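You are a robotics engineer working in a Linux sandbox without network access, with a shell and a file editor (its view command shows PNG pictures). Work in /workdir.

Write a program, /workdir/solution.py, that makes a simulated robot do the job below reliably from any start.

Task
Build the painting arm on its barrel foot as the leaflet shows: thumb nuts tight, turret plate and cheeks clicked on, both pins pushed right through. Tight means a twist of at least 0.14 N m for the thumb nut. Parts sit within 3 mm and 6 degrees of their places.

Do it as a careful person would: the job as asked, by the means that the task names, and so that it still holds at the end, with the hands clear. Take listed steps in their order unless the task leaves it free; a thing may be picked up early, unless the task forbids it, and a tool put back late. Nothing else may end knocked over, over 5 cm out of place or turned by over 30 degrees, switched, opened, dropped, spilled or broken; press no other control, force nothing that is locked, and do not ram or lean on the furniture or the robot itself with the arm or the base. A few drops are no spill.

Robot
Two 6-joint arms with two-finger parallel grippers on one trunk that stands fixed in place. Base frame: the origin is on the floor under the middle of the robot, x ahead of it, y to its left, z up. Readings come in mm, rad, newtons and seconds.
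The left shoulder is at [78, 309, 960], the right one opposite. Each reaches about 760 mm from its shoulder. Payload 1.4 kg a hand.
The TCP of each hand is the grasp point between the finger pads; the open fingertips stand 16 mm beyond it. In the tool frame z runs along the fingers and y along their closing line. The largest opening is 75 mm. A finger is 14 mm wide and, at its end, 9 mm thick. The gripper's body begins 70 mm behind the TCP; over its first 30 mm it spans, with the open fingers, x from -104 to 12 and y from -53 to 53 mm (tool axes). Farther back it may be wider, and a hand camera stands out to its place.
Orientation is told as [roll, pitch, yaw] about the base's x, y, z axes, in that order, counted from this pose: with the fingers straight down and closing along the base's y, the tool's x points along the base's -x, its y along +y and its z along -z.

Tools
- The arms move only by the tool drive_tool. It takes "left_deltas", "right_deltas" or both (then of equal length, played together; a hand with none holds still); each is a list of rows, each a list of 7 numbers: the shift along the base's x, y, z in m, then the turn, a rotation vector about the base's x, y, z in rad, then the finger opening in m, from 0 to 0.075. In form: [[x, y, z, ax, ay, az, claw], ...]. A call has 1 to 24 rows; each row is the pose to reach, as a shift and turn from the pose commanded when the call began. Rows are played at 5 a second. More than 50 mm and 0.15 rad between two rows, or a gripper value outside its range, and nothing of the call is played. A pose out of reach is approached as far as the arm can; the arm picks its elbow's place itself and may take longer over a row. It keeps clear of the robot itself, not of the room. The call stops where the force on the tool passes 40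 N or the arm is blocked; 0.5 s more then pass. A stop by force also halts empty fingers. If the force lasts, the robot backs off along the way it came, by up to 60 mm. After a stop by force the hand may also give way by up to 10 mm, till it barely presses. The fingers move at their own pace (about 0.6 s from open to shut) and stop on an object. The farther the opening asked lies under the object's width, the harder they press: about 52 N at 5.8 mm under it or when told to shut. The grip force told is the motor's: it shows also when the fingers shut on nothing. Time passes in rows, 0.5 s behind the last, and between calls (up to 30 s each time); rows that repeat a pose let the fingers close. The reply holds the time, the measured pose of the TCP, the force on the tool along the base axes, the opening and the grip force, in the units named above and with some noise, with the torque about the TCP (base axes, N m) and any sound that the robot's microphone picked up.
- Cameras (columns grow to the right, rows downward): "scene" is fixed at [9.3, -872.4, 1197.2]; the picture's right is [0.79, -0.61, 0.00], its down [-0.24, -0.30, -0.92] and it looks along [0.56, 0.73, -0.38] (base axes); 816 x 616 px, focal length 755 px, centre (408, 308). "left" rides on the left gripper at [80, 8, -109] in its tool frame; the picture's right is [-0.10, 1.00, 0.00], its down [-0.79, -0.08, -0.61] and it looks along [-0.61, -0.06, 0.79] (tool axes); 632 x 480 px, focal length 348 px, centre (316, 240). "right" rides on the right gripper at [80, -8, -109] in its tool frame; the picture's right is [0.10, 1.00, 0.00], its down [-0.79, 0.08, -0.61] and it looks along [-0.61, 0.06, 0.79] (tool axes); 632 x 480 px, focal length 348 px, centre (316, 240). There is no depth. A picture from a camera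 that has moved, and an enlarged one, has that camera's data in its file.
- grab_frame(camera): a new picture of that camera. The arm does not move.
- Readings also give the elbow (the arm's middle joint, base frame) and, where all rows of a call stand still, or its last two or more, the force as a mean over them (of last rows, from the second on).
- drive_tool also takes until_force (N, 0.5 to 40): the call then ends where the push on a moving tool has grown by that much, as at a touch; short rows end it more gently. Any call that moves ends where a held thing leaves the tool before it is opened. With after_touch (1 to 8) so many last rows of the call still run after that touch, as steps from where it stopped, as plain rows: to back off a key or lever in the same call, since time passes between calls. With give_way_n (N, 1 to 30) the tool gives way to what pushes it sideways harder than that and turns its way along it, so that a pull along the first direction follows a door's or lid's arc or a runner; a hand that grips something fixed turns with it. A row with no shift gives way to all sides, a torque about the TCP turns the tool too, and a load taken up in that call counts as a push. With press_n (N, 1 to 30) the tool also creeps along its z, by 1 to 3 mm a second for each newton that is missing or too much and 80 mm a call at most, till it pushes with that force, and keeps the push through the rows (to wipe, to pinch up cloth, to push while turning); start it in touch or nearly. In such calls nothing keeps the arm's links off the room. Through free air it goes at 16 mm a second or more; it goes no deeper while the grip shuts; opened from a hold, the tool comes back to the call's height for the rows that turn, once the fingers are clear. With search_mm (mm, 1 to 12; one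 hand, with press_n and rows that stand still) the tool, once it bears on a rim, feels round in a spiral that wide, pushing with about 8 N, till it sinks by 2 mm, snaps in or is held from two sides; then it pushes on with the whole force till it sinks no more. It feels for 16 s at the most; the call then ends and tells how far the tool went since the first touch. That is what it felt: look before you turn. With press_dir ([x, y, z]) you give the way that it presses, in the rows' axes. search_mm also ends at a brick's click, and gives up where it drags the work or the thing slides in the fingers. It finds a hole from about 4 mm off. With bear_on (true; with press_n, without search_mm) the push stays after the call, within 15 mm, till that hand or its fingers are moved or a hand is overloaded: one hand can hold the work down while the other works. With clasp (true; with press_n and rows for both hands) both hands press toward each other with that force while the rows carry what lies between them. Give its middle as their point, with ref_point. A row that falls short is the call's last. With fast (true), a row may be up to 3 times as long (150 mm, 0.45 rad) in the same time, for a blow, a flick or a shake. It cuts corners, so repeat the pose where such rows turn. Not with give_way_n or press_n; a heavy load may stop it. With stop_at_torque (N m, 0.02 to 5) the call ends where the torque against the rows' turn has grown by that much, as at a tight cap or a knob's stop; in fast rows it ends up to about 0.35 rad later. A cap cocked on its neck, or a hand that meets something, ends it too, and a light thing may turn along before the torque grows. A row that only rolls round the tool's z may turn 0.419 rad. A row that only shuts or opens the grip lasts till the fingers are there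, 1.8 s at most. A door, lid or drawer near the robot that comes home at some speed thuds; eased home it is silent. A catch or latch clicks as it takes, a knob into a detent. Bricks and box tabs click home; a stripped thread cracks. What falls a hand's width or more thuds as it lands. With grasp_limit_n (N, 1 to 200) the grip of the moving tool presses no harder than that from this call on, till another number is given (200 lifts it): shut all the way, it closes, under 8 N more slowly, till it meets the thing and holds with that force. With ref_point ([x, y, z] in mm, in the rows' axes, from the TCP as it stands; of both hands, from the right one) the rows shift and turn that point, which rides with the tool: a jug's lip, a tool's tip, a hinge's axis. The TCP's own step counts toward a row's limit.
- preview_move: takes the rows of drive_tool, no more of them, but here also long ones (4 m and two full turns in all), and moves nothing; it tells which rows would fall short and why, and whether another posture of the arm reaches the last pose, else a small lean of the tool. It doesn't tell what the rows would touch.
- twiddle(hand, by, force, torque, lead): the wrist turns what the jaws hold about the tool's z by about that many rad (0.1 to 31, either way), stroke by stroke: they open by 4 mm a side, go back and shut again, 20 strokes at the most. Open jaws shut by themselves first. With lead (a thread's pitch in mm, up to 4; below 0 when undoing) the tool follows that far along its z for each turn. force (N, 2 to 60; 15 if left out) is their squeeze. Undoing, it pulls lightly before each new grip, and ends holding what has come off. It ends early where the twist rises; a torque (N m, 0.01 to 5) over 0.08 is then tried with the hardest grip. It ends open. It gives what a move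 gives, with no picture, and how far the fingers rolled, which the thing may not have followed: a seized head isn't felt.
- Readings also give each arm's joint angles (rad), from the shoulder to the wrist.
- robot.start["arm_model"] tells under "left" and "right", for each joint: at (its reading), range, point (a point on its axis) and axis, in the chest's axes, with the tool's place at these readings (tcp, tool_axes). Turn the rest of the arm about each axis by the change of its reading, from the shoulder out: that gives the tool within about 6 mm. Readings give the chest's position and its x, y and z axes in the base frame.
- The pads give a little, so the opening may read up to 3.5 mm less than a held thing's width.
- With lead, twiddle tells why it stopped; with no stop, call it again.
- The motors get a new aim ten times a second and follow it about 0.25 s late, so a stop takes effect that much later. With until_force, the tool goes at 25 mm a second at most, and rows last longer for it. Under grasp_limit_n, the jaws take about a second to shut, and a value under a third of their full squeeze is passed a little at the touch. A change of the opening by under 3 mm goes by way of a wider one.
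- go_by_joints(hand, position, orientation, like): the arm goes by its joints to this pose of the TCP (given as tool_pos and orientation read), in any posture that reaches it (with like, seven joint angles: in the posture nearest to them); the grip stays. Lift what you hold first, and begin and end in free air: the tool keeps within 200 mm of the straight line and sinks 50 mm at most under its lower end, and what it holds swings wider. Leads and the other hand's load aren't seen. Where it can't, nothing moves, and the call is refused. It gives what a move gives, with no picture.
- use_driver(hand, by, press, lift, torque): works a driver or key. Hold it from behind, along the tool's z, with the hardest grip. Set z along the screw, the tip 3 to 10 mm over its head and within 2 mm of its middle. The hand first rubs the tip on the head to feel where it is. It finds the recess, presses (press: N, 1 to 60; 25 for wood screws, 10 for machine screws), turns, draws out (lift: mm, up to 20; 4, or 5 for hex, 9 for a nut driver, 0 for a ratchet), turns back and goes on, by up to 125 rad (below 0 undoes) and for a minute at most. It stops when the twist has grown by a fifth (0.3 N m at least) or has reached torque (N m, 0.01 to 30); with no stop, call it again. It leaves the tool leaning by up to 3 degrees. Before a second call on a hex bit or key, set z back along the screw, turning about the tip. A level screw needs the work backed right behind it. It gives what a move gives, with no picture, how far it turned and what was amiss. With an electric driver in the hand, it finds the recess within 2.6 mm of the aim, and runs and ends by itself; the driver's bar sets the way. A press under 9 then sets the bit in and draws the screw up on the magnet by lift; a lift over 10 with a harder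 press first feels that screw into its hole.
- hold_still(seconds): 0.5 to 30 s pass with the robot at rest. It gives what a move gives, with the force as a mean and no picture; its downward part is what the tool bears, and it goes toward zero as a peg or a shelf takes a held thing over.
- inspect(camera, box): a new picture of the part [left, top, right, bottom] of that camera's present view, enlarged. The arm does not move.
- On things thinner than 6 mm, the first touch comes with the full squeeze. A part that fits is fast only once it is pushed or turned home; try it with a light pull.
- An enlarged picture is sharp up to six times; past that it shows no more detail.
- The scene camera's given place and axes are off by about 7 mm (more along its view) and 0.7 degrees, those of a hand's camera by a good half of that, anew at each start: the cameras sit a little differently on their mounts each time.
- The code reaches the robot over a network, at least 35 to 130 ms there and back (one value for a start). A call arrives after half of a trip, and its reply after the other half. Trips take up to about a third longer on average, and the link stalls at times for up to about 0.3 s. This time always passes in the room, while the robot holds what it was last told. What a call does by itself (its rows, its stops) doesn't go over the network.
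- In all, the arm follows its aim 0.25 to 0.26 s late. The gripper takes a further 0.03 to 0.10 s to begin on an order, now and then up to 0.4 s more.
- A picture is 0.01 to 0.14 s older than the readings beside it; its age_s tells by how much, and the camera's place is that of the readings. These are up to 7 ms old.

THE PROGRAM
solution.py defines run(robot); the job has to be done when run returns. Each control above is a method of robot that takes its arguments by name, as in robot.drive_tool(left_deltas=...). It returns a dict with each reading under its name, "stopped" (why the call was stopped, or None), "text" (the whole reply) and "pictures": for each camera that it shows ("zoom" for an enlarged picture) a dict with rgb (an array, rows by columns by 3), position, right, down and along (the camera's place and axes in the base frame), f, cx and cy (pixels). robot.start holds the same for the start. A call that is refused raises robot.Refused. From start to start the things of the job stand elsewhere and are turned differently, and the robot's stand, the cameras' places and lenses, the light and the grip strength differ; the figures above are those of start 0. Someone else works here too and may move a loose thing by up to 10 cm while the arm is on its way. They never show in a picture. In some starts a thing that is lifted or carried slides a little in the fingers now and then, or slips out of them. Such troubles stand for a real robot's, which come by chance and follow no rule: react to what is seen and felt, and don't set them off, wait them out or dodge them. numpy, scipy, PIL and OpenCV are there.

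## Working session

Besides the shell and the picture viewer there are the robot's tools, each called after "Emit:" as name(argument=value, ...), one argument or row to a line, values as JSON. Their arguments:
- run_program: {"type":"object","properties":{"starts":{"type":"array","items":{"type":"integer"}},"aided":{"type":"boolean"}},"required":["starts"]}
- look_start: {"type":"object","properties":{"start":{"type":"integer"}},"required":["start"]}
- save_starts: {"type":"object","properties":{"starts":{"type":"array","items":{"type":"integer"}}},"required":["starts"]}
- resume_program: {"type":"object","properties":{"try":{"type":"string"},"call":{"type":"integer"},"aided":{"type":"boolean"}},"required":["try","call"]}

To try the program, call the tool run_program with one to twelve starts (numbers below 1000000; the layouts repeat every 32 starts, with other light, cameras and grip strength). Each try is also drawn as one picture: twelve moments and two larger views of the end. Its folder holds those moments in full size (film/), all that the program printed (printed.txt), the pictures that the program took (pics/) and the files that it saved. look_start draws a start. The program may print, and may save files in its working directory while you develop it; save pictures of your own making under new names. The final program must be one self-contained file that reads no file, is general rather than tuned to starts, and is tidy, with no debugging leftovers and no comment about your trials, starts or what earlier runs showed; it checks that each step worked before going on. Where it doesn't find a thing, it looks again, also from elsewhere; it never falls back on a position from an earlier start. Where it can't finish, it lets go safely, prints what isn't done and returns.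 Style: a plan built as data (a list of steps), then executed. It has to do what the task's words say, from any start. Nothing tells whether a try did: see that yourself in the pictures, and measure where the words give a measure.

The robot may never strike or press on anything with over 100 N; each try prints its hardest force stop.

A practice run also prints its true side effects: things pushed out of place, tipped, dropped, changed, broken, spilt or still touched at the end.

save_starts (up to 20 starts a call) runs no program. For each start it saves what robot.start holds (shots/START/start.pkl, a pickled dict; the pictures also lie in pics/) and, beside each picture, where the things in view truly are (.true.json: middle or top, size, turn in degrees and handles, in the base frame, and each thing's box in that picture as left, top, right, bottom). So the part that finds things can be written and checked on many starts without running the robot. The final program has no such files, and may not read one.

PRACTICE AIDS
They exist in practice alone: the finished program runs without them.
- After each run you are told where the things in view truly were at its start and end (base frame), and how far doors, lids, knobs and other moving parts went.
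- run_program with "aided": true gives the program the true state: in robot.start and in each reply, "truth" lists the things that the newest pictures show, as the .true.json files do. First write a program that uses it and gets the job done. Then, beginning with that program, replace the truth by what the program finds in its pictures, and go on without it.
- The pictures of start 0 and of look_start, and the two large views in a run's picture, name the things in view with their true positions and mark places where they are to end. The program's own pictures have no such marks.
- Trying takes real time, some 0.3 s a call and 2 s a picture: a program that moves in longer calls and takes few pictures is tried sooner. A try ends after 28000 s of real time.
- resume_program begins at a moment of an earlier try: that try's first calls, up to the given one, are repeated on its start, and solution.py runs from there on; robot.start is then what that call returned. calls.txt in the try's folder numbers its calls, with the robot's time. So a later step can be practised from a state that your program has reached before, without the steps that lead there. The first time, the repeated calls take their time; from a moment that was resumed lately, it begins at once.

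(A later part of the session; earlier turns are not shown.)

```bash
cd /workdir; cat src/00_geom.py src/10_shapes.py src/20_kit.py
```

```text
import itertools

import cv2
import numpy as np
from scipy.linalg import block_diag
from scipy.ndimage import gaussian_filter1d, maximum_filter1d
from scipy.spatial import ConvexHull
from scipy.spatial.transform import Rotation

# ---------------------------------------------------------------- poses (mm, rad)

EX, EY, EZ = np.eye(3)
DEG = np.pi / 180
norm = np.linalg.norm


def vec(*values):
    return np.array(values, float)


def unit(v):
    return np.asarray(v, float) / np.maximum(norm(v, axis=-1, keepdims=True), 1e-9)


def rot(v):
    return cv2.Rodrigues(np.asarray(v, float))[0]


def rotvec(R):
    return Rotation.from_matrix(R).as_rotvec()


def rx(a):
    c, s = np.cos(a), np.sin(a)
    return np.array([[1, 0, 0], [0, c, -s], [0, s, c]])


def ry(a):
    c, s = np.cos(a), np.sin(a)
    return np.array([[c, 0, s], [0, 1, 0], [-s, 0, c]])


def rz(a):
    c, s = np.cos(a), np.sin(a)
    return np.array([[c, -s, 0], [s, c, 0], [0, 0, 1]])


def pose(p=(0, 0, 0), R=None):
    T = np.eye(4)
    T[:3, 3] = p
    if R is not None:
        T[:3, :3] = R
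    return T


def inv(T):
    return pose(-T[:3, :3].T @ T[:3, 3], T[:3, :3].T)


def put(T, points):
    return np.asarray(points, float) @ T[:3, :3].T + T[:3, 3]


def shifted(T, shift):
    return pose(T[:3, 3] + shift, T[:3, :3])


def nudged(T, step, pivot=None):
    """T turned by step[3:] about the pivot (its own origin if none), then shifted by step[:3]."""
    pivot = T[:3, 3] if pivot is None else pivot
    R = rot(step[3:])
    return pose(pivot + R @ (T[:3, 3] - pivot) + step[:3], R @ T[:3, :3])


def gap(A, B):
    """The shift and turn that lead from pose A to pose B."""
    return np.r_[B[:3, 3] - A[:3, 3], rotvec(B[:3, :3] @ A[:3, :3].T)]


def angle(a, b):
    return np.arccos(np.clip(unit(a) @ unit(b), -1, 1))


def aligning(a, b):
    """The least turn that brings direction a onto direction b."""
    return rot(unit(np.cross(a, b)) * angle(a, b))


def spread(shift, turn, R=None):
    """Covariance of a pose from its deviations in mm and degrees, along the axes R."""
    C = np.diag(np.r_[np.broadcast_to(shift, 3), np.broadcast_to(turn, 3) * DEG] ** 2)
    A = np.kron(np.eye(2), np.eye(3) if R is None else R)
    return A @ C @ A.T


# ---------------------------------------------------------------- shapes

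def rect(u0, u1, v0, v1):
    return [(u0, v0), (u1, v0), (u1, v1), (u0, v1)]


def circle(u, v, r, n=24, phase=0.0):
    a = phase + np.arange(n) * 2 * np.pi / n
    r = r * 2 / (1 + np.cos(np.pi / n)) if n > 16 else r
    return np.c_[u + r * np.cos(a), v + r * np.sin(a)]


def layer(outline, at, axis=2):
    """A flat outline set across the given axis."""
    return np.insert(np.asarray(outline, float), axis, at, axis=1)


def prism(outline, lo, hi, axis=2):
    return np.r_[layer(outline, lo, axis), layer(outline, hi, axis)]


def box(x0, x1, y0, y1, z0, z1):
    return prism(rect(x0, x1, y0, y1), z0, z1)


def turned(u, v, profile, axis=2, n=24):
    """A round body from (radius, height) pairs."""
    return np.vstack([layer(circle(u, v, r, n), at, axis) for r, at in profile])


def mark(outline, at, axis=2, side=1, weight=1.0):
    """A line on a flat face: the rim of a hole or a label."""
    return layer(outline, at, axis), side * np.eye(3)[axis], weight


class Solid:
    """A convex body."""

    def __init__(self, points):
        hull = ConvexHull(points)
        self.corners = points[hull.vertices]
        planes = hull.equations[np.unique(hull.equations.round(4) + 0.0, axis=0, return_index=True)[1]]
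        self.normals, self.offsets = planes[:, :3], planes[:, 3]
        self.centre = (points.min(0) + points.max(0)) / 2
        self.radius = norm(points - self.centre, axis=1).max()
        self.edges = []
        for i, neighbours in enumerate(hull.neighbors):
            for k, j in enumerate(neighbours):
                n1, n2 = hull.equations[i, :3], hull.equations[j, :3]
                if i < j and n1 @ n2 < 0.99995:
                    self.edges.append((*points[np.delete(hull.simplices[i], k)], n1, n2))

    def distance(self, points):
        """How far the points lie outside, at least (negative inside)."""
        return (points @ self.normals.T + self.offsets).max(-1)

    def hides(self, eye, points, swell):
        """Which of the lines of sight from the eye to the points pass through it."""
        rays = points - eye
        along = np.clip(rays @ (self.centre - eye) / (rays * rays).sum(1), 0, 1)
        hidden = norm(eye + along[:, None] * rays - self.centre, axis=1) < self.radius + max(swell, 0)
        if hidden.any():
            rate = rays[hidden] @ self.normals.T
            rate[np.abs(rate) < 1e-9] = 1e-9
            t = -(self.normals @ eye + self.offsets - swell) / rate
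            enter = np.where(rate < 0, t, 0).max(1).clip(0)
            hidden[hidden] = enter < np.minimum(np.where(rate > 0, t, 1).min(1), 1)
        return hidden


class Shape:
    """Convex bodies and the lines on them, sampled as points along the edges that a camera may see."""

    def __init__(self, bodies, marks=(), step=1.0):
        self.solids = [Solid(np.asarray(b, float)) for b in bodies]
        self.corners = np.vstack([s.corners for s in self.solids])
        self.centre = (self.corners.min(0) + self.corners.max(0)) / 2
        self.radius = norm(self.corners - self.centre, axis=1).max()
        lines = [(*e, k, 1.0) for k, s in enumerate(self.solids) for e in s.edges]
        lines += [(a, b, n, n, -1, w) for loop, n, w in marks for a, b in zip(loop, np.roll(loop, 1, 0))]
        a, b, n1, n2, owner, weight = (np.array(column) for column in zip(*lines))
        count = np.maximum(np.round(norm(b - a, axis=1) / step), 1).astype(int)
        line = np.repeat(np.arange(len(a)), count)
        share = np.concatenate([(np.arange(n) + 0.5) / n for n in count])
        points = a[line] + share[:, None] * (b - a)[line]
        keep = ~self.seams(points, n1[line], n2[line], owner[line])
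        line = line[keep]
        self.points, self.tangents, self.weights = points[keep], unit(b - a)[line], weight[line]
        self.n1, self.n2 = n1[line], n2[line]
        self.smooth = ((n1 * n2).sum(1) > 0.9)[line] & (owner[line] >= 0)
        cells = np.unique(np.round(self.points / max(3.0, step)), axis=0, return_index=True)[1]
        self.skin = self.points[cells]

    def seams(self, points, n1, n2, owner):
        """Which edge points are buried in, or flush with, another of the bodies."""
        def inside(direction):
            found = np.zeros(len(points), bool)
            for k, solid in enumerate(self.solids):
                found |= (solid.distance(points + 0.2 * direction) < 0) & (owner != k)
            return found

        cos = (n1 * n2).sum(1, keepdims=True)
        t1, t2 = unit(cos * n1 - n2), unit(cos * n2 - n1)
        buried = inside(t1 + 0.4 * n1) & inside(t2 + 0.4 * n2)
        flush = [inside(-t - 0.4 * n) & ~inside(-t + 0.4 * n) for t, n in ((t1, n1), (t2, n2))]
        return (buried | flush[0] | flush[1]) & (owner >= 0)

    def distance(self, points, within=1e3):
        """A lower bound of each point's distance from the shape, exact only under 'within'."""
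        out = np.full(len(points), float(within))
        for solid in self.solids:
            near = norm(points - solid.centre, axis=1) < solid.radius + within
            if near.any():
                out[near] = np.minimum(out[near], solid.distance(points[near]))
        return out


def hidden_by(bodies, eye, points, swell):
    """Which points the (shape, pose) bodies, grown by swell, hide from the eye."""
    hidden = np.zeros(len(points), bool)
    for shape, T in bodies:
        back = inv(T)
        e, p = put(back, eye), put(back, points)
        rays = p - e
        along = np.clip(rays @ (shape.centre - e) / (rays * rays).sum(1), 0, 1)
        near = np.flatnonzero(norm(e + along[:, None] * rays - shape.centre, axis=1) < shape.radius + 3)
        for solid in shape.solids:
            near = near[~hidden[near]]
            if len(near):
                hidden[near] = solid.hides(e, p[near], swell)
    return hidden


def clearance(a, Ta, b, Tb, within=15.0):
    """The least distance between two shapes, up to 'within'."""
    T = inv(Tb) @ Ta
    if norm(put(T, a.centre) - b.centre) > a.radius + b.radius + within:
        return within
    return min(b.distance(put(T, a.skin), within).min(), a.distance(put(inv(T), b.skin), within).min())


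# ---------------------------------------------------------------- the kit
# Places are in the mat's frame: its origin is on the mat under the barrel's middle, its axes lie as the
# robot's do. Each part's own frame is turned as it is in the finished arm.

TABLE = -12.0


def mirrored(body, *axes):
    bodies = [np.asarray(body, float)]
    for axis in axes:
        bodies += [b * np.where(np.arange(b.shape[1]) == axis, -1, 1) for b in bodies]
    return bodies


def through(outline, lo, hi, axis=2):
    return [mark(outline, lo, axis, -1), mark(outline, hi, axis, 1)]


def turns(count, axis=EZ):
    return [pose(R=rot(axis * 2 * np.pi * k / count)) for k in range(count)]


def either_way_up(variants, height):
    return variants + [pose((0, 0, height), rx(np.pi)) @ V for V in variants]


def across(axis, width, *points):
    """Grips as (point between the pads, closing axis, width), the better ones first."""
    return [(vec(*p), axis, width, 0.1 * k) for k, p in enumerate(points)]


def around(width, *points, count=24, axis=EZ):
    return [g for V in turns(count, axis)[:count // 2] for g in across(V[:3, 1], width, *points)]


class Kind:
    """A sort of part: its shape, colour, grips, and the turns that leave it looking the same."""

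    def __init__(self, colour, bodies, marks, grips, variants=None, step=1.0, tinted=slice(None)):
        self.colour, self.grips, self.variants = colour, grips, variants or turns(1)
        self.shape = Shape(bodies, marks, step)
        self.tinted = self.shape.solids[tinted]
        volumes = [ConvexHull(s.corners).volume for s in self.shape.solids]
        self.middle = np.average([s.corners.mean(0) for s in self.shape.solids], 0, volumes)
        self.rests = self.resting_poses()

    def resting_poses(self):
        """The ways it can lie on a level at z = 0, each with the lean that would tip it."""
        hull, rests, downs = ConvexHull(self.shape.corners), [], []
        for plane in np.unique(hull.equations.round(3) + 0.0, axis=0):
            T = pose(R=aligning(plane[:3], -EZ) if plane[2] < 0.999 else rx(np.pi))
            corners = put(T, self.shape.corners) - put(T, self.middle)
            height = -corners[:, 2].min()
            foot = corners[corners[:, 2] < 0.3 - height, :2]
            lean = np.arctan2(-ConvexHull(foot, qhull_options="QJ").equations[:, 2].max(), height)
            if lean > 4 * DEG and not any(angle(V[:3, :3] @ plane[:3], d) < 0.14 for d in downs for V in self.variants):
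                downs.append(plane[:3])
                rests.append((shifted(T, height * EZ - put(T, self.middle)), lean))
        return rests


def pin(colour, length):
    head = prism(circle(0, 0, 7.55, 8, np.pi / 8), -12, 0, 0)
    shaft = turned(0, 0, [(3, 0), (3, length - 2.4), (1.4, length)], 0)
    grips = around(14, (-7, 0, 0), (-9, 0, 0), (-11, 0, 0), count=8, axis=EX)
    return Kind(colour, [head, shaft], [], grips, turns(8, EX), 0.8, slice(1))


def forearm():
    def bar(*outline):
        return prism(outline, -3.85, 3.85, 0)

    bodies = [box(-9.85, 9.85, 16.1, 57.7, -16.7, 11.9), bar(*rect(-12.35, 12.35, -11.8, 10.1)),
              bar((12.35, 10.1), (16.1, 10.1), (16.1, -16.7), (13.4, -16.7), (12.35, -15.7)),
              bar((-12.35, 10.1), (-16.9, 10.1), (-51.9, 8.3), (-51.9, -13.1), (-16.9, -16.7), (-13.4, -16.7),
                  (-12.35, -15.7)),
              bar((-51.9, 2.1), (-93.8, 2.1), (-93.8, -8.7), (-51.9, -13.1)),
              bar((-89.85, 2.1), (-77.95, 2.1), (-77.95, 20.5), (-79, 21.6), (-88.8, 21.6), (-89.85, 20.5))]
    marks = through(circle(0, 0, 3.25), -3.85, 3.85, 0) + through(rect(22, 52.2, -8.9, 5.3), -9.85, 9.85, 0)
    grips = (across(EX, 20, (0, 26, 3), (0, 37, 0), (0, 48, 0)) + across(EX, 8, (0, -26, 2), (0, -40, 0))
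             + across(EZ, 28.6, (0, 26, -2.4), (0, 37, -2.4), (0, 48, -2.4), (3, 30, -2.4), (-3, 30, -2.4))
             + across(EZ, 22, (0, 0, -0.85)))
    return Kind("red", bodies, marks, grips, tinted=slice(1))


SERVO = Kind(
    "red",
    [box(-9.85, 9.85, -9.9, 29.9, 30.4, 39.1), box(-9.85, 9.85, -16.9, 36.9, 28, 30.4),
     box(-9.85, 9.85, -9.9, 29.9, 0, 28), turned(0, 0, [(5.5, 39.1), (5.5, 50.9)]),
     np.r_[box(-3.85, 3.85, -3.85, 3.85, 50.9, 58.2), layer(rect(-2.65, 2.65, -2.65, 2.65), 59.8)]],
    through(rect(-5.2, 24.9, 6.6, 20.9), -9.85, 9.85, 0),
    across(EX, 20, (0, 12, 35), (0, 12, 37), (0, 22, 35), (0, 0, 35), (0, 10, 24)) + across(EY, 40, (0, 10, 18)),
    tinted=slice(2))
BATTERY = Kind(
    "orange", [box(-13, 13, -8.45, 8.45, 0, 45.9), *mirrored(turned(6.4, 0, [(2.95, 45.9), (2.95, 48.3)]), 0)],
    [mark(rect(-10, 10, 23.3, 35), s * 8.45, 1, s, 0.4) for s in (1, -1)],
    across(EX, 26, (0, 0, 36), (0, 0, 40), (0, 0, 28)) + across(EY, 17, (0, 0, 36), (0, 0, 40), (0, 0, 28)),
    turns(2), tinted=slice(1))
SPACER = Kind("white", [turned(0, 0, [(7.45, 0), (7.45, 11.9)])], through(circle(0, 0, 3.35), 0, 11.9),
              around(15, (0, 0, 8), (0, 0, 4)), either_way_up(turns(24), 11.9), 0.7)
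BRIDGE = Kind(
    "white", [prism(np.vstack(mirrored([(52.95, 11.9), (45, 19.9)], 0, 1)), 0, 4.9)],
    [m for x, r in ((-42, 3.6), (0, 6.4), (42, 3.6)) for m in through(circle(x, 0, r), 0, 4.9)],
    across(EY, 40, *[(s * x, 0, z) for x in (23, 28, 34) for z in (2.5, 5) for s in (1, -1)]),
    either_way_up(turns(2), 4.9))
NUT = Kind("brass", [turned(0, 0, [(9.65, 3), (9.65, 13)]), turned(0, 0, [(7.5, 0), (7.5, 3)])],
           through(circle(0, 0, 3.35), 0, 13), around(19.5, (0, 0, 8.5), (0, 0, 10)), turns(24), 0.8)
RING = Kind("green", [turned(0, 0, [(21.9, 0), (21.9, 5.9)], n=32)], through(circle(0, 0, 6.05), 0, 5.9),
            around(44, (0, 0, 4.5), (0, 0, 1.5)), either_way_up(turns(24), 5.9))
TURRET = Kind(
    "wood",
    [prism(np.vstack(mirrored([(28.5, -9.7), (24.2, -20.15), (16.1, -28.2), (5.7, -32.5), (28.5, 22.6),
                               (24.2, 33.05), (16.1, 41.15), (5.7, 45.5)], 0)), 0, 9.9)],
    [*through(rect(-4.05, 4.05, -4.05, 4.05), 0, 9.9), mark(rect(-8.4, 8.4, 12.1, 36.9), 9.9, weight=0.5),
     *[mark(slot, 9.9, weight=0.5) for slot in mirrored(rect(11.8, 18.4, 12.1, 36.9), 0)]],
    across(EX, 57, (0, 19, 6), (0, 21, 6), (0, 19, 9), (0, 6, 6)))
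CHEEK = Kind(
    "dark", [prism(np.vstack(mirrored([(17.95, 9.9), (17.95, 31.9), (8.9, 53.9)], 0)), -2.9, 2.9, 0),
             box(-2.9, 2.9, -12, 12, 0, 9.9)],
    through(circle(0, 41.8, 3.35), -2.9, 2.9, 0),
    across(EY, 36, (0, 0, 23), (0, 0, 27)) + across(EX, 6, (0, 0, 44), (0, 0, 48)), turns(2))
LINK = Kind(
    "dark", [box(-11.8, 11.8, -11.8, 11.8, 6, 88), box(-8, 8, -11.8, 11.8, 0, 6),
             *mirrored(prism([(4.25, 88), (11.8, 88), (11.8, 114), (5.1, 114), (4.25, 113)], -11.8, 11.8, 1), 0)],
    [m for o in (circle(0, 38.2, 3.25), circle(0, 100.2, 3.25), rect(-7.2, 7.2, 56.8, 83.3))
     for m in through(o, -11.8, 11.8, 0)],
    across(EY, 24, (0, 0, 98), (0, 0, 106), (0, 0, 78)) + across(EX, 24, (0, 0, 98), (0, 0, 106), (0, 0, 78)),
    turns(2))
SHOULDER_PIN, ELBOW_PIN, FOREARM = pin("yellow", 44), pin("white", 32), forearm()
BLOCK = Kind(
    "wood", [box(-15.95, 15.95, -26.95, 28.95, 0, 21.8)],
    [mark(rect(-12.1, 12.1, 11.6, 24.5), 21.8), *through(rect(-4.2, 4.2, -6.2, 6.2), 0, 21.8),
     *through(circle(0, -18, 4.2), 0, 21.8)],
    across(EX, 32, (0, 0, 12), (0, 0, 16), (0, -12, 13), (0, 12, 13), (0, 0, 7))
    + across(EY, 56, (0, 1, 15), (0, 1, 11), (5, 1, 13), (-5, 1, 13), (10, 1, 13), (-10, 1, 13))
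    + across(EZ, 22, (0, -9, 11), (8, -9, 11), (-8, -9, 11)))
WRIST_SERVO = Kind(
    "blue", [box(-11.35, 11.35, -6, 6, 0, 22.4), box(-15.8, 15.8, -6, 6, 16, 18.2),
             turned(5.55, 0, [(5.8, 22.4), (5.8, 26.5)]), turned(5.55, 0, [(2.4, 26.5), (2.4, 29.9)])],
    [], across(EY, 12, (1, 0, 20), (1, 0, 22), (0, 0, 14)) + across(EX, 22.7, (0, 0, 9), (0, 0, 6)),
    step=0.7, tinted=slice(3))
BRUSH = Kind("pink", [turned(0, 0, [(6.45, 0), (6.45, 21.9)]), turned(0, 0, [(3.5, 0), (3.5, -60), (1, -68)])], [],
             around(13, (0, 0, 13), (0, 0, 16)), turns(24), tinted=slice(1))

BARREL = Shape(
    [turned(0, 0, zip((54, 57.4, 59.5, 59, 55.7), np.linspace(6, 46, 5)), n=64),
     *mirrored(turned(42, 0, [(2.95, 46), (2.95, 74.5), (2, 76.2)]), 0), box(-62, 62, -62, 62, 0, 5.9)],
    [mark(rect(-11.55, 11.55, -11.5, 31.5), 46), mark(rect(-14.5, 14.5, -43.4, -23.8), 46)], 1.5)
MAT = Shape(
    [box(-179.8, 119.8, -359.8, 319.8, TABLE, 0), *mirrored(box(46.6, 70.2, 62.3, 70.2, 0, 7.8), 0, 1),
     *mirrored(box(62.3, 70.2, 46.6, 62.3, 0, 7.8), 0, 1), box(61.6, 98.4, -338.4, -301.6, 0, 19.6),
     box(-91.4, -68.6, -321.4, -298.6, 0, 69.8), box(67.1, 92.9, -159.7, -126.1, 0, 5.6),
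     box(67.1, 92.9, -254, -246, 0, 12.3), *[box(x - 9.5, x + 9.5, 261.4, 298.6, 0, 10.5) for x in (-5, 70)]],
    step=2.5)
STANDS = Shape(
    [box(-140, -132, y - 4, y + 4, 0, 8) for y in (-130, -190)]
    + [box(-98, -90, -137, -123, 0, 15), box(-110, -102, -197, -183, 0, 15), box(-65, -5, 115, 135, 0, 8),
       box(-42, -18, 193, 217, 0, 8), box(52, 88, 160, 214, 0, 8)], step=2.5)
CLOTH = Shape([np.r_[layer(rect(160, 420, 280, 580), TABLE), layer(rect(200, 380, 350, 540), 130)]], step=12)
```

```bash
cd /workdir; cat src/25_arm.py src/30_vision.py src/35_locate.py dev/lib.py
```

```text
# ---------------------------------------------------------------- the arms

SIDES = {"right": 1, "left": -1}
DOWN = np.diag([-1.0, 1, -1])
LOW = vec(-2.583, -1.536, 0.035, -1.536, 0.035, -2.059)
HIGH = vec(3.019, 2.059, 3.054, 1.536, 3.107, 2.059)
WRIST_TO_TCP = vec(44, 0, 166.3)
WIDEST = 75.0
FINGER_SECTIONS = [(16, -5.1, 0, 2.95), (1, -18.3, 0, 5.3), (-14, -32.3, 1, 8.4), (-29, -44.8, 1.75, 15.2),
                   (-42, -62.8, 3.1, 20.1), (-49, -96, 3, 24), (-62, -96, 3, 25)]


def finger(side, bulky):
    """One finger with its pad at y = 0, as it looks or with the room that its tip needs."""
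    layers = [layer(rect(back, 6.1, side * inner, side * outer), z) for z, back, inner, outer in FINGER_SECTIONS]
    bodies = [np.r_[a, b] for a, b in zip(layers, layers[1:])]
    return Shape(bodies + [box(-7, 7, 0, side * 9, -16, 16)], step=2) if bulky else Shape(bodies)


FINGERS = {(side, bulky): finger(side, bulky) for side in (1, -1) for bulky in (False, True)}
PALM = Shape([box(-100, 10, -42, 42, -92, -58), turned(-44, 0, [(29, -92), (29, -192)], n=10),
              box(-94, -70, -18, 18, -112, -92)], step=8)
LENS = Shape([box(73, 104, -22, 22, -137, -106), box(0, 73, -13, 13, -128, -116)], step=8)
LIMBS = [Shape([box(-42, 42, -45, 45, -45, 305)], step=15),
         Shape([np.r_[box(-45, 45, -42, 42, -40, 85), box(200, 282, -42, 42, 22, 96)]], step=15),
         Shape([box(-32, 68, -32, 32, -30, 108)], step=10)]
PLATFORM = Shape([box(-62, 152, -500, 500, -140, -66)], step=25)


def fingers_at(T, opening, bulky=False):
    return [(FINGERS[side, bulky], T @ pose((0, side * opening / 2, 0))) for side in (1, -1)]


def limb_poses(side, q):
    """Upper arm, forearm, wrist and tool for these joint angles, from the chest."""
    A = rz(side * q[0])
    upper = pose(vec(60, -300 * side, 0) + 20 * A[:, 0], A @ ry(q[1]))
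    fore = pose(put(upper, (0, 0, 264)), A @ ry(q[1] + q[2] - np.pi / 2))
    W = A @ ry(q[1] + q[2] + q[3] - np.pi)
    wrist = pose(put(fore, (245, 0, 60)) - 74 * W[:, 2], W)
    R = W @ rx(-side * (q[4] - np.pi / 2)) @ rz(-side * q[5]) @ DOWN
    return upper, fore, wrist, pose(wrist[:3, 3] + R @ WRIST_TO_TCP, R)


def joint_axes(side, q):
    """A point on each joint's axis, its direction, and the torque (N m) that the arm's weight puts on it."""
    upper, fore, wrist, tool = limb_poses(side, q)
    points = np.array([(60, -300 * side, 0), upper[:3, 3], fore[:3, 3], put(wrist, (0, 0, 74)), *[wrist[:3, 3]] * 2])
    axes = np.array([side * EZ, *[upper[:3, 1]] * 3, -side * wrist[:3, 0], side * tool[:3, 2]])
    centres = np.r_[(points[1:4] + points[2:5]) / 2, [points[4] + 70 * tool[:3, 2]]]
    borne = vec(1.5, 1.0, 0.5, 0.9) * (vec(1, 2, 3, 5) >= np.arange(6)[:, None])
    levers = (borne[..., None] * (centres - points[:, None])).sum(1)
    return points, axes, 9.81e-3 * (np.cross(levers, -EZ) * axes).sum(1)


def joints_for(side, T):
    """The joint angles for tool poses (..., 4, 4) from the chest; nan where there are none."""
    R = T[..., :3, :3]
    w = T[..., :3, 3] - R @ WRIST_TO_TCP - (60, -300 * side, 0)
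    bearing = np.arctan2(w[..., 1], w[..., 0])
    c, s, U = np.cos(bearing)[..., None], np.sin(bearing)[..., None], R * (-1, 1, -1)
    ahead, left, up = c * U[..., 0, :] + s * U[..., 1, :], c * U[..., 1, :] - s * U[..., 0, :], U[..., 2, :]
    pitch = np.arctan2(ahead[..., 2], up[..., 2])
    front = np.cos(pitch)[..., None] * ahead - np.sin(pitch)[..., None] * up
    r, z = np.hypot(w[..., 0], w[..., 1]) - 20 + 74 * np.sin(pitch), w[..., 2] + 74 * np.cos(pitch)
    forearm_length = np.hypot(245, 60)
    cos = (r * r + z * z - 264 ** 2 - forearm_length ** 2) / (2 * 264 * forearm_length)
    bend = np.where(np.abs(cos) < 0.99, np.arccos(cos.clip(-1, 1)), np.nan)
    shoulder = np.arctan2(r, z) - np.arctan2(forearm_length * np.sin(bend), 264 + forearm_length * cos)
    elbow = bend + np.arctan2(60, 245)
    return np.stack([side * bearing, shoulder, elbow, np.pi + pitch - shoulder - elbow,
                     np.pi / 2 + side * np.arcsin(left[..., 2].clip(-1, 1)),
                     side * np.arctan2(front[..., 1], front[..., 0])], -1)


def leeway(q):
    """How far the nearest joint is from its end."""
    return np.nan_to_num(np.minimum(q - LOW, HIGH - q).min(-1), nan=-1.0)


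class Arm:
    """One arm: where its tool truly is for given joint readings, learned from its camera's pictures.

    The errors are a Kalman filter's state: joint offsets, sag under the arm's weight, the shoulder's place,
    the camera's mount, a local rest that changes slowly with the posture, and the encoders' rounding.
    """
    OFFSET, SAG, BASE, MOUNT, LOCAL, ROUNDING = (slice(k, k + 6) for k in range(0, 36, 6))
    LOCAL_SPREAD, ROUNDING_SPREAD = spread(0.7, 0.12), np.eye(6) * 0.0007 ** 2

    def __init__(self, hand, chest, mount):
        self.hand, self.side, self.chest, self.mount = hand, SIDES[hand], chest, mount
        self.errors = np.zeros(36)
        self.errors[self.SAG] = (0, 0.0008, 0.002, 0.009, 0.025, 0)
        self.cov = block_diag(np.diag((vec(0.6, 0.8, 1.0, 2, 2, 2) * DEG) ** 2),
                              np.diag(vec(0, 0.0006, 0.003, 0.005, 0.01, 0) ** 2), spread(7, 0.5),
                              spread(1.5, 0.4), self.LOCAL_SPREAD, self.ROUNDING_SPREAD)
        self.q = self.aim = None
        self.opening = self.width = WIDEST
        self.load = None

    def take(self, reply):
        """Takes in the readings of a reply."""
        q = np.delete(reply[self.hand + "_joint angles"], 2)
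        self.read = pose(reply[self.hand + "_tool_pos"],
                         Rotation.from_euler("xyz", reply[self.hand + "_orientation"]).as_matrix() @ DOWN)
        self.width = reply[self.hand + "_width"]
        self.force = vec(*reply.get(self.hand + "_mean force", reply[self.hand + "_force"]))
        self.torque = vec(*reply[self.hand + "_wrist_torque"])
        if self.q is not None and (q != self.q).any():
            kept = np.ones(36)
            kept[self.LOCAL], kept[self.ROUNDING] = np.exp(-norm(q - self.q) / 0.5), 0
            self.errors *= kept
            self.cov *= np.outer(kept, kept)
            self.cov[self.LOCAL, self.LOCAL] += (1 - kept[self.LOCAL][0] ** 2) * self.LOCAL_SPREAD
            self.cov[self.ROUNDING, self.ROUNDING] += self.ROUNDING_SPREAD
        self.q = q

    def true_angles(self, q):
        e = self.errors
        return q + e[self.OFFSET] + e[self.ROUNDING] + e[self.SAG] * joint_axes(self.side, q)[2]

    def base(self):
        return nudged(self.chest, self.errors[self.BASE], put(self.chest, (60, -300 * self.side, 0)))

    def tool(self, q=None):
        """The tool's true pose on the mat for these readings (the present ones if none)."""
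        T = self.base() @ limb_poses(self.side, self.true_angles(self.q if q is None else q))[3]
        return nudged(T @ nudged(pose(), self.errors[self.MOUNT]), self.errors[self.LOCAL])

    def slopes(self, pivot):
        """How the tool's pose, about the pivot, changes with the errors."""
        def rigid(R, about):
            return np.block([[R, np.cross(R.T, pivot - about).T], [np.zeros((3, 3)), R]])

        points, axes, torques = joint_axes(self.side, self.true_angles(self.q))
        base, T = self.base(), self.tool()
        points, axes = put(base, points), axes @ base[:3, :3].T
        J = np.r_[np.cross(axes, pivot - points).T, axes.T]
        return np.c_[J, J * torques, rigid(np.eye(3), points[0]), rigid(T[:3, :3], T[:3, 3]),
                     rigid(np.eye(3), T[:3, 3]), J]

    def camera(self):
        """The camera's pose and its covariance."""
        T = self.tool() @ self.mount
        H = self.slopes(T[:3, 3])
        return T, H @ self.cov @ H.T

    def learn(self, seen, cov):
        """Takes in a measured pose of the camera."""
        before, H = self.errors.copy(), self.slopes(seen[:3, 3])
        gain = self.cov @ H.T @ np.linalg.inv(H @ self.cov @ H.T + cov)
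        for _ in range(3):
            self.errors = before + gain @ (gap(self.tool() @ self.mount, seen) + H @ (self.errors - before))
        self.cov = self.cov - gain @ H @ self.cov
        self.cov = (self.cov + self.cov.T) / 2

    def rough_joints(self, T):
        """Joint readings for many true tool poses, good enough to plan with."""
        return joints_for(self.side, inv(self.base()) @ T) - (self.true_angles(UPRIGHT) - UPRIGHT)

    def joints(self, T):
        """The joint readings at which the tool truly has this pose; nan if there are none."""
        q = self.rough_joints(T)
        for _ in range(2):
            if leeway(q) > -0.5:
                q = q + self.rough_joints(T) - self.rough_joints(self.tool(q))
        return q

    def bodies(self, q=None, opening=None, bulky=False):
        """The arm as (shape, pose) bodies: two fingers, palm, lens, then the limbs from the wrist back."""
        q = self.q if q is None else q
        T, base = self.tool(q), self.base()
        limbs = [(shape, base @ P) for shape, P in zip(LIMBS, limb_poses(self.side, self.true_angles(q)))]
        return [*fingers_at(T, self.width if opening is None else opening, bulky), (PALM, T), (LENS, T), *limbs[::-1]]


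UPRIGHT = vec(0, 0.7, 1.1, 1.3, np.pi / 2, 0)
# ---------------------------------------------------------------- pictures and edge fitting

RANDOM = np.random.default_rng(0)
LIFT = (255 * (np.arange(256) / 255) ** 0.6).astype(np.float32)


def picture_pose(picture):
    u, _, v = np.linalg.svd(np.column_stack([picture["right"], picture["down"], picture["along"]]))
    return pose(picture["position"], u @ v)


def sample(image, uv):
    flat = (uv.reshape(len(uv), -1, 2) - 0.5).astype(np.float32)
    values = cv2.remap(image, flat[..., 0], flat[..., 1], cv2.INTER_LINEAR, borderMode=cv2.BORDER_REPLICATE)
    return values.reshape(uv.shape[:-1] + image.shape[2:])


class View:
    """A picture with its camera's pose, and the bodies that may stand in its way."""

    def __init__(self, picture, T, blockers=()):
        self.rgb, self.T, self.blockers = picture["rgb"], T, list(blockers)
        self.f, self.middle = picture["f"], vec(picture["cx"], picture["cy"])
        self.size = vec(*self.rgb.shape[1::-1])
        self.lifted = cv2.GaussianBlur(LIFT[self.rgb], (0, 0), 0.7)
        self.mat = None

    @property
    def eye(self):
        return self.T[:3, 3]

    def depth(self, points):
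        return (np.asarray(points) - self.eye) @ self.T[:3, 2]

    def pixel(self, points):
        c = (np.asarray(points, float) - self.eye) @ self.T[:3, :3]
        return self.middle + self.f * c[..., :2] / np.maximum(c[..., 2:], 1.0)

    def ray(self, uv):
        xy = (np.asarray(uv, float) - self.middle) / self.f
        return unit(np.concatenate([xy, np.ones_like(xy[..., :1])], -1) @ self.T[:3, :3].T)

    def on_level(self, uv, z=0.0):
        d = self.ray(uv)
        return self.eye + d * ((z - self.eye[2]) / np.minimum(d[..., 2:], -1e-3))

    def shows(self, points, border=3):
        uv = self.pixel(points)
        return (self.depth(points) > 20) & (uv > border).all(-1) & (uv < self.size - border).all(-1)

    def slopes(self, points, normals, pivot):
        """How many pixels the points move along the normals for each part of a small shift and turn."""
        c = (points - self.eye) @ self.T[:3, :3]
        g = np.c_[normals, -(normals * c[:, :2]).sum(1) / c[:, 2]] * (self.f / c[:, 2:]) @ self.T[:3, :3].T
        return np.c_[g, np.cross(points - pivot, g)]

    def outline(self, shape, T, others=(), most=350):
        """The shape's edge points that this view shows: (points, tangents, weights)."""
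        to_eye = unit(put(inv(T), self.eye) - shape.points)
        a, b = (to_eye * shape.n1).sum(1), (to_eye * shape.n2).sum(1)
        facing = np.where(shape.smooth, a * b < 0, np.maximum(a, b) > 0.08)
        facing &= np.abs((to_eye * shape.tangents).sum(1)) < 0.96
        index = np.flatnonzero(facing & self.shows(put(T, shape.points), 5))
        index = index[::max(1, len(index) // (2 * most))]
        points = put(T, shape.points[index])
        seen = ~hidden_by([(shape, T)], self.eye, points, -0.06)
        seen[seen] = ~hidden_by(others, self.eye, points[seen], -0.06)
        seen[seen] = ~hidden_by(self.blockers, self.eye, points[seen], 0.7)
        index = index[seen]
        index = index[np.linspace(0, len(index) - 1, min(most, len(index))).astype(int)]
        weights = shape.weights[index] * np.where(a[index] * b[index] < 0, 1.0, 0.6)
        return put(T, shape.points[index]), shape.tangents[index] @ T[:3, :3].T, weights


class Probes:
    """Search lines across a model's projected lines, with the likely places of the true line on each."""

    def __init__(self, view, points, tangents, weights, pivot, cov, ridge=False):
        uv = view.pixel(points)
        along = unit(view.pixel(points + 0.1 * tangents) - uv)
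        self.normals = np.c_[-along[:, 1], along[:, 0]]
        self.J = view.slopes(points, self.normals, pivot)
        self.weights, self.uv, self.ridge = weights, uv, ridge
        doubt = np.sqrt(((self.J @ cov) * self.J).sum(1))
        self.reach = int(np.clip(2.6 * np.percentile(doubt, 80) + 4, 5, 60))
        across = np.arange(-self.reach, self.reach + 1.0)[:, None] * self.normals[:, None]
        if ridge:
            bases = view.pixel(points[:, None] + np.linspace(-7, 7, 9)[:, None] * tangents[:, None])
            grey = sample(view.lifted, bases[:, :, None] + across[:, None]).mean((1, 3))
            width = max(1.0, view.f / 650)
            strength = (gaussian_filter1d(grey, 0.6 * width) - gaussian_filter1d(grey, 2.0 * width)).clip(0)
            level, self.sharpness = strength / (strength + 0.35), 0.25 * width
        else:
            bases = uv[:, None] + np.array([-2.0, 0, 2])[:, None] * along[:, None]
            colour = sample(view.lifted, bases[:, :, None] + across[:, None])
            strength = norm(np.gradient(colour.mean(1), axis=1), axis=-1)
            aslant = norm(colour[:, 2] - colour[:, 0], axis=-1) / 4
            clean = (strength - 1.3 * aslant - 0.5).clip(0)
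            level, self.sharpness = clean / (clean + 4.0), 0.6
        before, after = np.roll(strength, 1, 1), np.roll(strength, -1, 1)
        peak = (strength >= before) & (strength > after)
        peak[:, [0, -1]] = False
        self.level = level * peak * np.sqrt(strength / (maximum_filter1d(strength, 9, axis=1) + 1e-6))
        bend = np.minimum(before - 2 * strength + after, -1e-6)
        self.places = np.arange(-self.reach, self.reach + 1.0) + (0.5 * (before - after) / bend).clip(-0.5, 0.5)

    def field(self, blur):
        out = self.level.copy()
        for k in range(1, min(int(2 * blur) + 1, self.reach)):
            fall = np.exp(-0.5 * (k / blur) ** 2)
            out[:, k:] = np.maximum(out[:, k:], fall * self.level[:, :-k])
            out[:, :-k] = np.maximum(out[:, :-k], fall * self.level[:, k:])
        return (out - 0.7 * out.mean(1, keepdims=True)) * self.weights[:, None]

    def scores(self, steps, blur):
        index = np.rint(steps @ self.J.T + self.reach).astype(np.int32).clip(0, 2 * self.reach)
        return self.field(blur).ravel()[index + np.arange(len(self.J)) * (2 * self.reach + 1)].sum(1)

    def nearest(self, step, blur):
        """For each line, the offset of its best match and that match's worth."""
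        miss = self.places - (self.J @ step)[:, None]
        worth = self.level / (1 + (miss / blur) ** 2) ** 2
        rows, best = np.arange(len(worth)), worth.argmax(1)
        return self.places[rows, best], worth[rows, best]


class Fit:
    """A fitted pose, its covariance about the pivot, and how well the pictures bear it out (0 to 1)."""

    def __init__(self, T, cov, score=0.0, support=0.0, probes=()):
        self.T, self.cov, self.score, self.support, self.probes = T, cov, score, support, probes

    def doubt(self):
        """The largest deviation in mm and in degrees."""
        return (np.sqrt(np.linalg.eigvalsh(self.cov[:3, :3])[-1]),
                np.sqrt(np.linalg.eigvalsh(self.cov[3:, 3:])[-1]) / DEG)


def search(probes, offset, prior, cov):
    """The step that best lays the model's lines on the pictures', by narrowing random search."""
    total = sum(p.weights.sum() for p in probes)
    J = np.vstack([p.J for p in probes])
    best, cloud = np.zeros(6), cov
    for count in (1500, 500, 300, 300):
        pixels = np.sqrt(((J @ cloud) * J).sum(1).mean())
        if pixels < 0.8:
            break
        steps = best + RANDOM.standard_normal((count, 6)) @ np.linalg.cholesky(cloud).T
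        steps[0] = best
        away = steps + offset
        score = sum(p.scores(steps, max(1.0, pixels / 3)) for p in probes) / total
        order = np.argsort(0.006 * ((away @ prior) * away).sum(1) - score)
        best = steps[order[0]]
        leaders = steps[order[:20]] - best
        cloud = 0.3 * leaders.T @ leaders / 20 + 0.03 * cloud
    return best


def fit_pose(make_probes, T0, cov, pivot, rounds=3):
    """Fits a pose to pictures. The pivot (own frame) is the point that the prior covariance refers to."""
    prior = np.linalg.inv(cov)
    T, doubt, fit = T0, cov, Fit(T0, cov)
    for k in range(rounds):
        probes = make_probes(T, put(T, pivot), doubt)
        if sum(len(p.J) for p in probes) < 12:
            return Fit(T0, cov)
        offset = gap(T0 @ pose(pivot), T @ pose(pivot))
        step = search(probes, offset, prior, doubt) if k < rounds - 1 else np.zeros(6)
        for blur in (3.0, 2.0, 1.5, 1.2, 1.2):
            H, g, support = prior.copy(), -prior @ offset, 0.0
            for p in probes:
                target, worth = p.nearest(step, blur * (0.7 if p.ridge else 1))
                w = worth * p.weights / p.sharpness ** 2 / 4
                H += (p.J * w[:, None]).T @ p.J
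                g += p.J.T @ (w * target)
                support += worth @ p.weights
            step = np.linalg.solve(H, g)
        T = nudged(T, step, put(T, pivot))
        fit = Fit(T, np.linalg.inv(H), support / sum(p.weights.sum() for p in probes), support, probes)
        fit.step = step
        doubt = fit.cov + doubt * (0.15 if k < rounds - 2 else 0.01)
    return fit


def fit_shape(shape, T0, cov, views, others=(), pivot=None, rounds=3, most=300):
    def make_probes(T, about, doubt):
        outlines = [(view, view.outline(shape, T, others, most)) for view in views]
        return [Probes(view, *lines, about, doubt) for view, lines in outlines if len(lines[0]) > 3]

    return fit_pose(make_probes, T0, cov, shape.centre if pivot is None else pivot, rounds)


# ---------------------------------------------------------------- where a camera is, from the mat's grid

def grid_lines():
    xs, ys = np.arange(-170.0, 111, CELL), np.arange(-350.0, 311, CELL)
    lengthwise = [(x, y + CELL / 2, 0) for x in xs for y in ys[:-1]]
    crosswise = [(x + CELL / 2, y, 0) for x in xs[:-1] for y in ys]
    return np.array(lengthwise + crosswise), np.array([EY] * len(lengthwise) + [EX] * len(crosswise))


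CELL = 20.0
GRID = grid_lines()


def mat_mask(view):
    """Where the picture shows the bare, pale blue mat."""
    if view.mat is None:
        r, g, b = np.moveaxis(cv2.GaussianBlur(view.rgb.astype(np.float32), (0, 0), 1.5), 2, 0)
        blue = (b > 1.05 * r) & (b < 1.7 * r) & (g > 1.015 * r) & (g > 45)
        view.mat = cv2.erode(blue.astype(np.uint8), np.ones((5, 5)), borderValue=0).astype(np.float32)
    return view.mat


def grid_probes(view, T, pivot, cov):
    points, tangents = put(T, GRID[0]), GRID[1] @ T[:3, :3].T
    ok = view.shows(points, 8) & (view.depth(points) < 1.7 * view.f)
    points, tangents = points[ok], tangents[ok]
    if len(points):
        strip = points[:, None] + np.linspace(-8, 8, 7)[:, None] * tangents[:, None]
        ok = sample(mat_mask(view), view.pixel(strip)).min(1) > 0.9
        if ok.sum() > 3:
            return [Probes(view, points[ok], tangents[ok], np.ones(ok.sum()), pivot, cov, ridge=True)]
    return []


def square_to_grid(view):
    """Turns the view's pose till the grid's lines run along the axes. Tells whether it found enough."""
    grey = view.lifted.mean(2)
    ridges = (cv2.GaussianBlur(grey, (0, 0), 1.0) - cv2.GaussianBlur(grey, (0, 0), 2.2)).clip(0) * mat_mask(view)
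    lines = cv2.createLineSegmentDetector(0, 1.0, 0.6).detect((ridges * 200).clip(0, 255).astype(np.uint8))[0]
    lines = np.zeros((0, 4)) if lines is None else lines[:, 0] + 0.5
    length = norm(lines[:, :2] - lines[:, 2:], axis=1)
    lines, length = lines[length > 12], length[length > 12]
    if len(lines) < 12:
        return False
    for blur in (0.12, 0.08, 0.05, 0.03, 0.02, 0.01, 0.01):
        normal = unit(np.cross(view.ray(lines[:, :2]), view.ray(lines[:, 2:])))
        axis = np.eye(3)[np.abs(normal[:, :2]).argmin(1)]
        miss, J = (normal * axis).sum(1), np.cross(normal, axis)
        Jw = J * (length / (1 + (miss / blur) ** 2) ** 2)[:, None]
        view.T = nudged(view.T, np.r_[0, 0, 0, np.linalg.solve(Jw.T @ J + np.eye(3), -Jw.T @ miss)])
    return True


def step_to_grid(view):
    """Shifts a squared view's pose, by under half a cell, till the grid's pitch and lines agree."""
    grey = view.lifted.mean(2)
    rows, columns = np.nonzero(mat_mask(view))
    ridges = (grey - cv2.GaussianBlur(grey, (0, 0), 2.5)).clip(-3, 3)[rows, columns]
    floor = view.on_level(np.c_[columns, rows] + 0.5) - view.eye
    near = norm(floor, axis=1) < 490
    sums = [np.bincount(np.rint(floor[near, k] * 4 + 2000).astype(int), ridges[near], 4001) for k in (0, 1)]
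    trials = []
    for scale in np.arange(0.86, 1.14, 0.002):
        bins = (np.arange(-2000, 2001) / 4 * scale % CELL * 2).astype(int) % 40
        folds = [gaussian_filter1d(np.bincount(bins, s, 40), 1.0, mode="wrap") for s in sums]
        trials.append((sum(f.max() for f in folds), scale, [(f.argmax() + 0.5) / 2 for f in folds]))
    _, scale, phases = max(trials)
    shift = (-vec(*phases) - view.eye[:2]) % CELL - CELL / 2
    view.T = shifted(view.T, np.r_[shift, view.eye[2] * (scale - 1)])


def fit_camera(views, cov, bodies, marks=(), rounds=3, pivot=None):
    """Moves the views of one camera to where the grid and the marks (fixed bodies) show them to be."""
    def make_probes(T, about, doubt):
        probes = []
        for view in views:
            probes += grid_probes(view, T, about, doubt)
            for shape, place in marks:
                lines = view.outline(shape, T @ place, [(s, T @ P) for s, P in bodies if s is not shape], 200)
                if len(lines[0]) > 3:
                    probes.append(Probes(view, *lines[:2], 0.5 * lines[2], about, doubt))
        return probes

    fit = fit_pose(make_probes, pose(), cov, views[0].eye if pivot is None else pivot, rounds)
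    for view in views:
        view.T = inv(fit.T) @ view.T
    return fit


def cell_scores(view, bodies, reach):
    """How well the fixed edges agree with the view's pose shifted by whole cells: [(score, shift)], best first."""
    scores = []
    lines = [view.outline(s, T, [b for b in bodies if b[0] is not s], 300) for s, T in bodies]
    points, tangents, weights = (np.concatenate(column) for column in zip(*lines))
    for i, j in itertools.product(range(-reach, reach + 1), repeat=2):
        shift = vec(i, j, 0) * CELL
        ok = view.shows(points - shift)
        score = 0.0
        if ok.sum() > 3:
            probes = Probes(view, points[ok] - shift, tangents[ok], weights[ok], view.eye, np.zeros((6, 6)))
            score = probes.scores(np.zeros((1, 6)), 1.0)[0]
        scores.append((score, shift))
    return sorted(scores, key=lambda s: -s[0])


import glob,os,pickle,sys,time,json
for _f in sorted(glob.glob('/workdir/src/[0-9]*.py')): exec(compile(open(_f).read(),_f,'exec'))
np.set_printoptions(precision=2,suppress=True,linewidth=170)
def sheet(ims,cols):
    h=max(i.shape[0] for i in ims);w=max(i.shape[1] for i in ims);rows=(len(ims)+cols-1)//cols
    o=np.zeros((rows*h,cols*w,3),np.uint8)
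    for k,i in enumerate(ims): o[k//cols*h:k//cols*h+i.shape[0],k%cols*w:k%cols*w+i.shape[1]]=i
    return o
def save(ims,c,name='a',scale=1):
    o=sheet(ims,c)
    if scale!=1: o=cv2.resize(o,None,fx=scale,fy=scale,interpolation=cv2.INTER_AREA)
    cv2.imwrite(f'/workdir/view/{name}.png',np.ascontiguousarray(o[...,::-1]))
def gam(i,g=.65): return (255*(i/255.)**g).astype(np.uint8)
def draw(v,bodies,text='',im=None,col=((255,0,0),(0,255,0),(0,255,255),(255,0,255),(255,255,0))):
    im=gam(v.rgb) if im is None else im
    for k,(s,T) in enumerate(bodies):
        P=v.outline(s,T,[b for j,b in enumerate(bodies) if j!=k],900)[0]
        for u in v.pixel(P): cv2.circle(im,(int((u[0]-.5)*16),int((u[1]-.5)*16)),10,col[k%len(col)],-1,cv2.LINE_AA,4)
    if text: cv2.putText(im,text,(3,18),0,.6,(0,0,0),3);cv2.putText(im,text,(3,18),0,.6,(255,255,0),1)
    return im
def ortho(v,T,w,h,s,step=5):
    W,H=int(w*s),int(h*s);u,vv=np.meshgrid((np.arange(W)-W/2)/s,(H/2-np.arange(H))/s)
    im=gam(sample(v.rgb,v.pixel(put(T,np.stack([u,vv,0*u],-1)))),.6);o=im.copy()
    for x in np.arange(-400,400,step):
        c=(255,0,0) if x%(2*step)==0 else (0,160,255)
        a=int(round(W/2+x*s));cv2.line(o,(a,0),(a,H),c);a=int(round(H/2-x*s));cv2.line(o,(0,a),(W,a),c)
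    im=cv2.addWeighted(im,.75,o,.25,0)
    for x in np.arange(-400,400,2*step):
        cv2.putText(im,f'{x:g}',(int(W/2+x*s)-8,12),0,.4,(255,0,0));cv2.putText(im,f'{x:g}',(0,int(H/2-x*s)+4),0,.4,(255,0,0))
    return im
```

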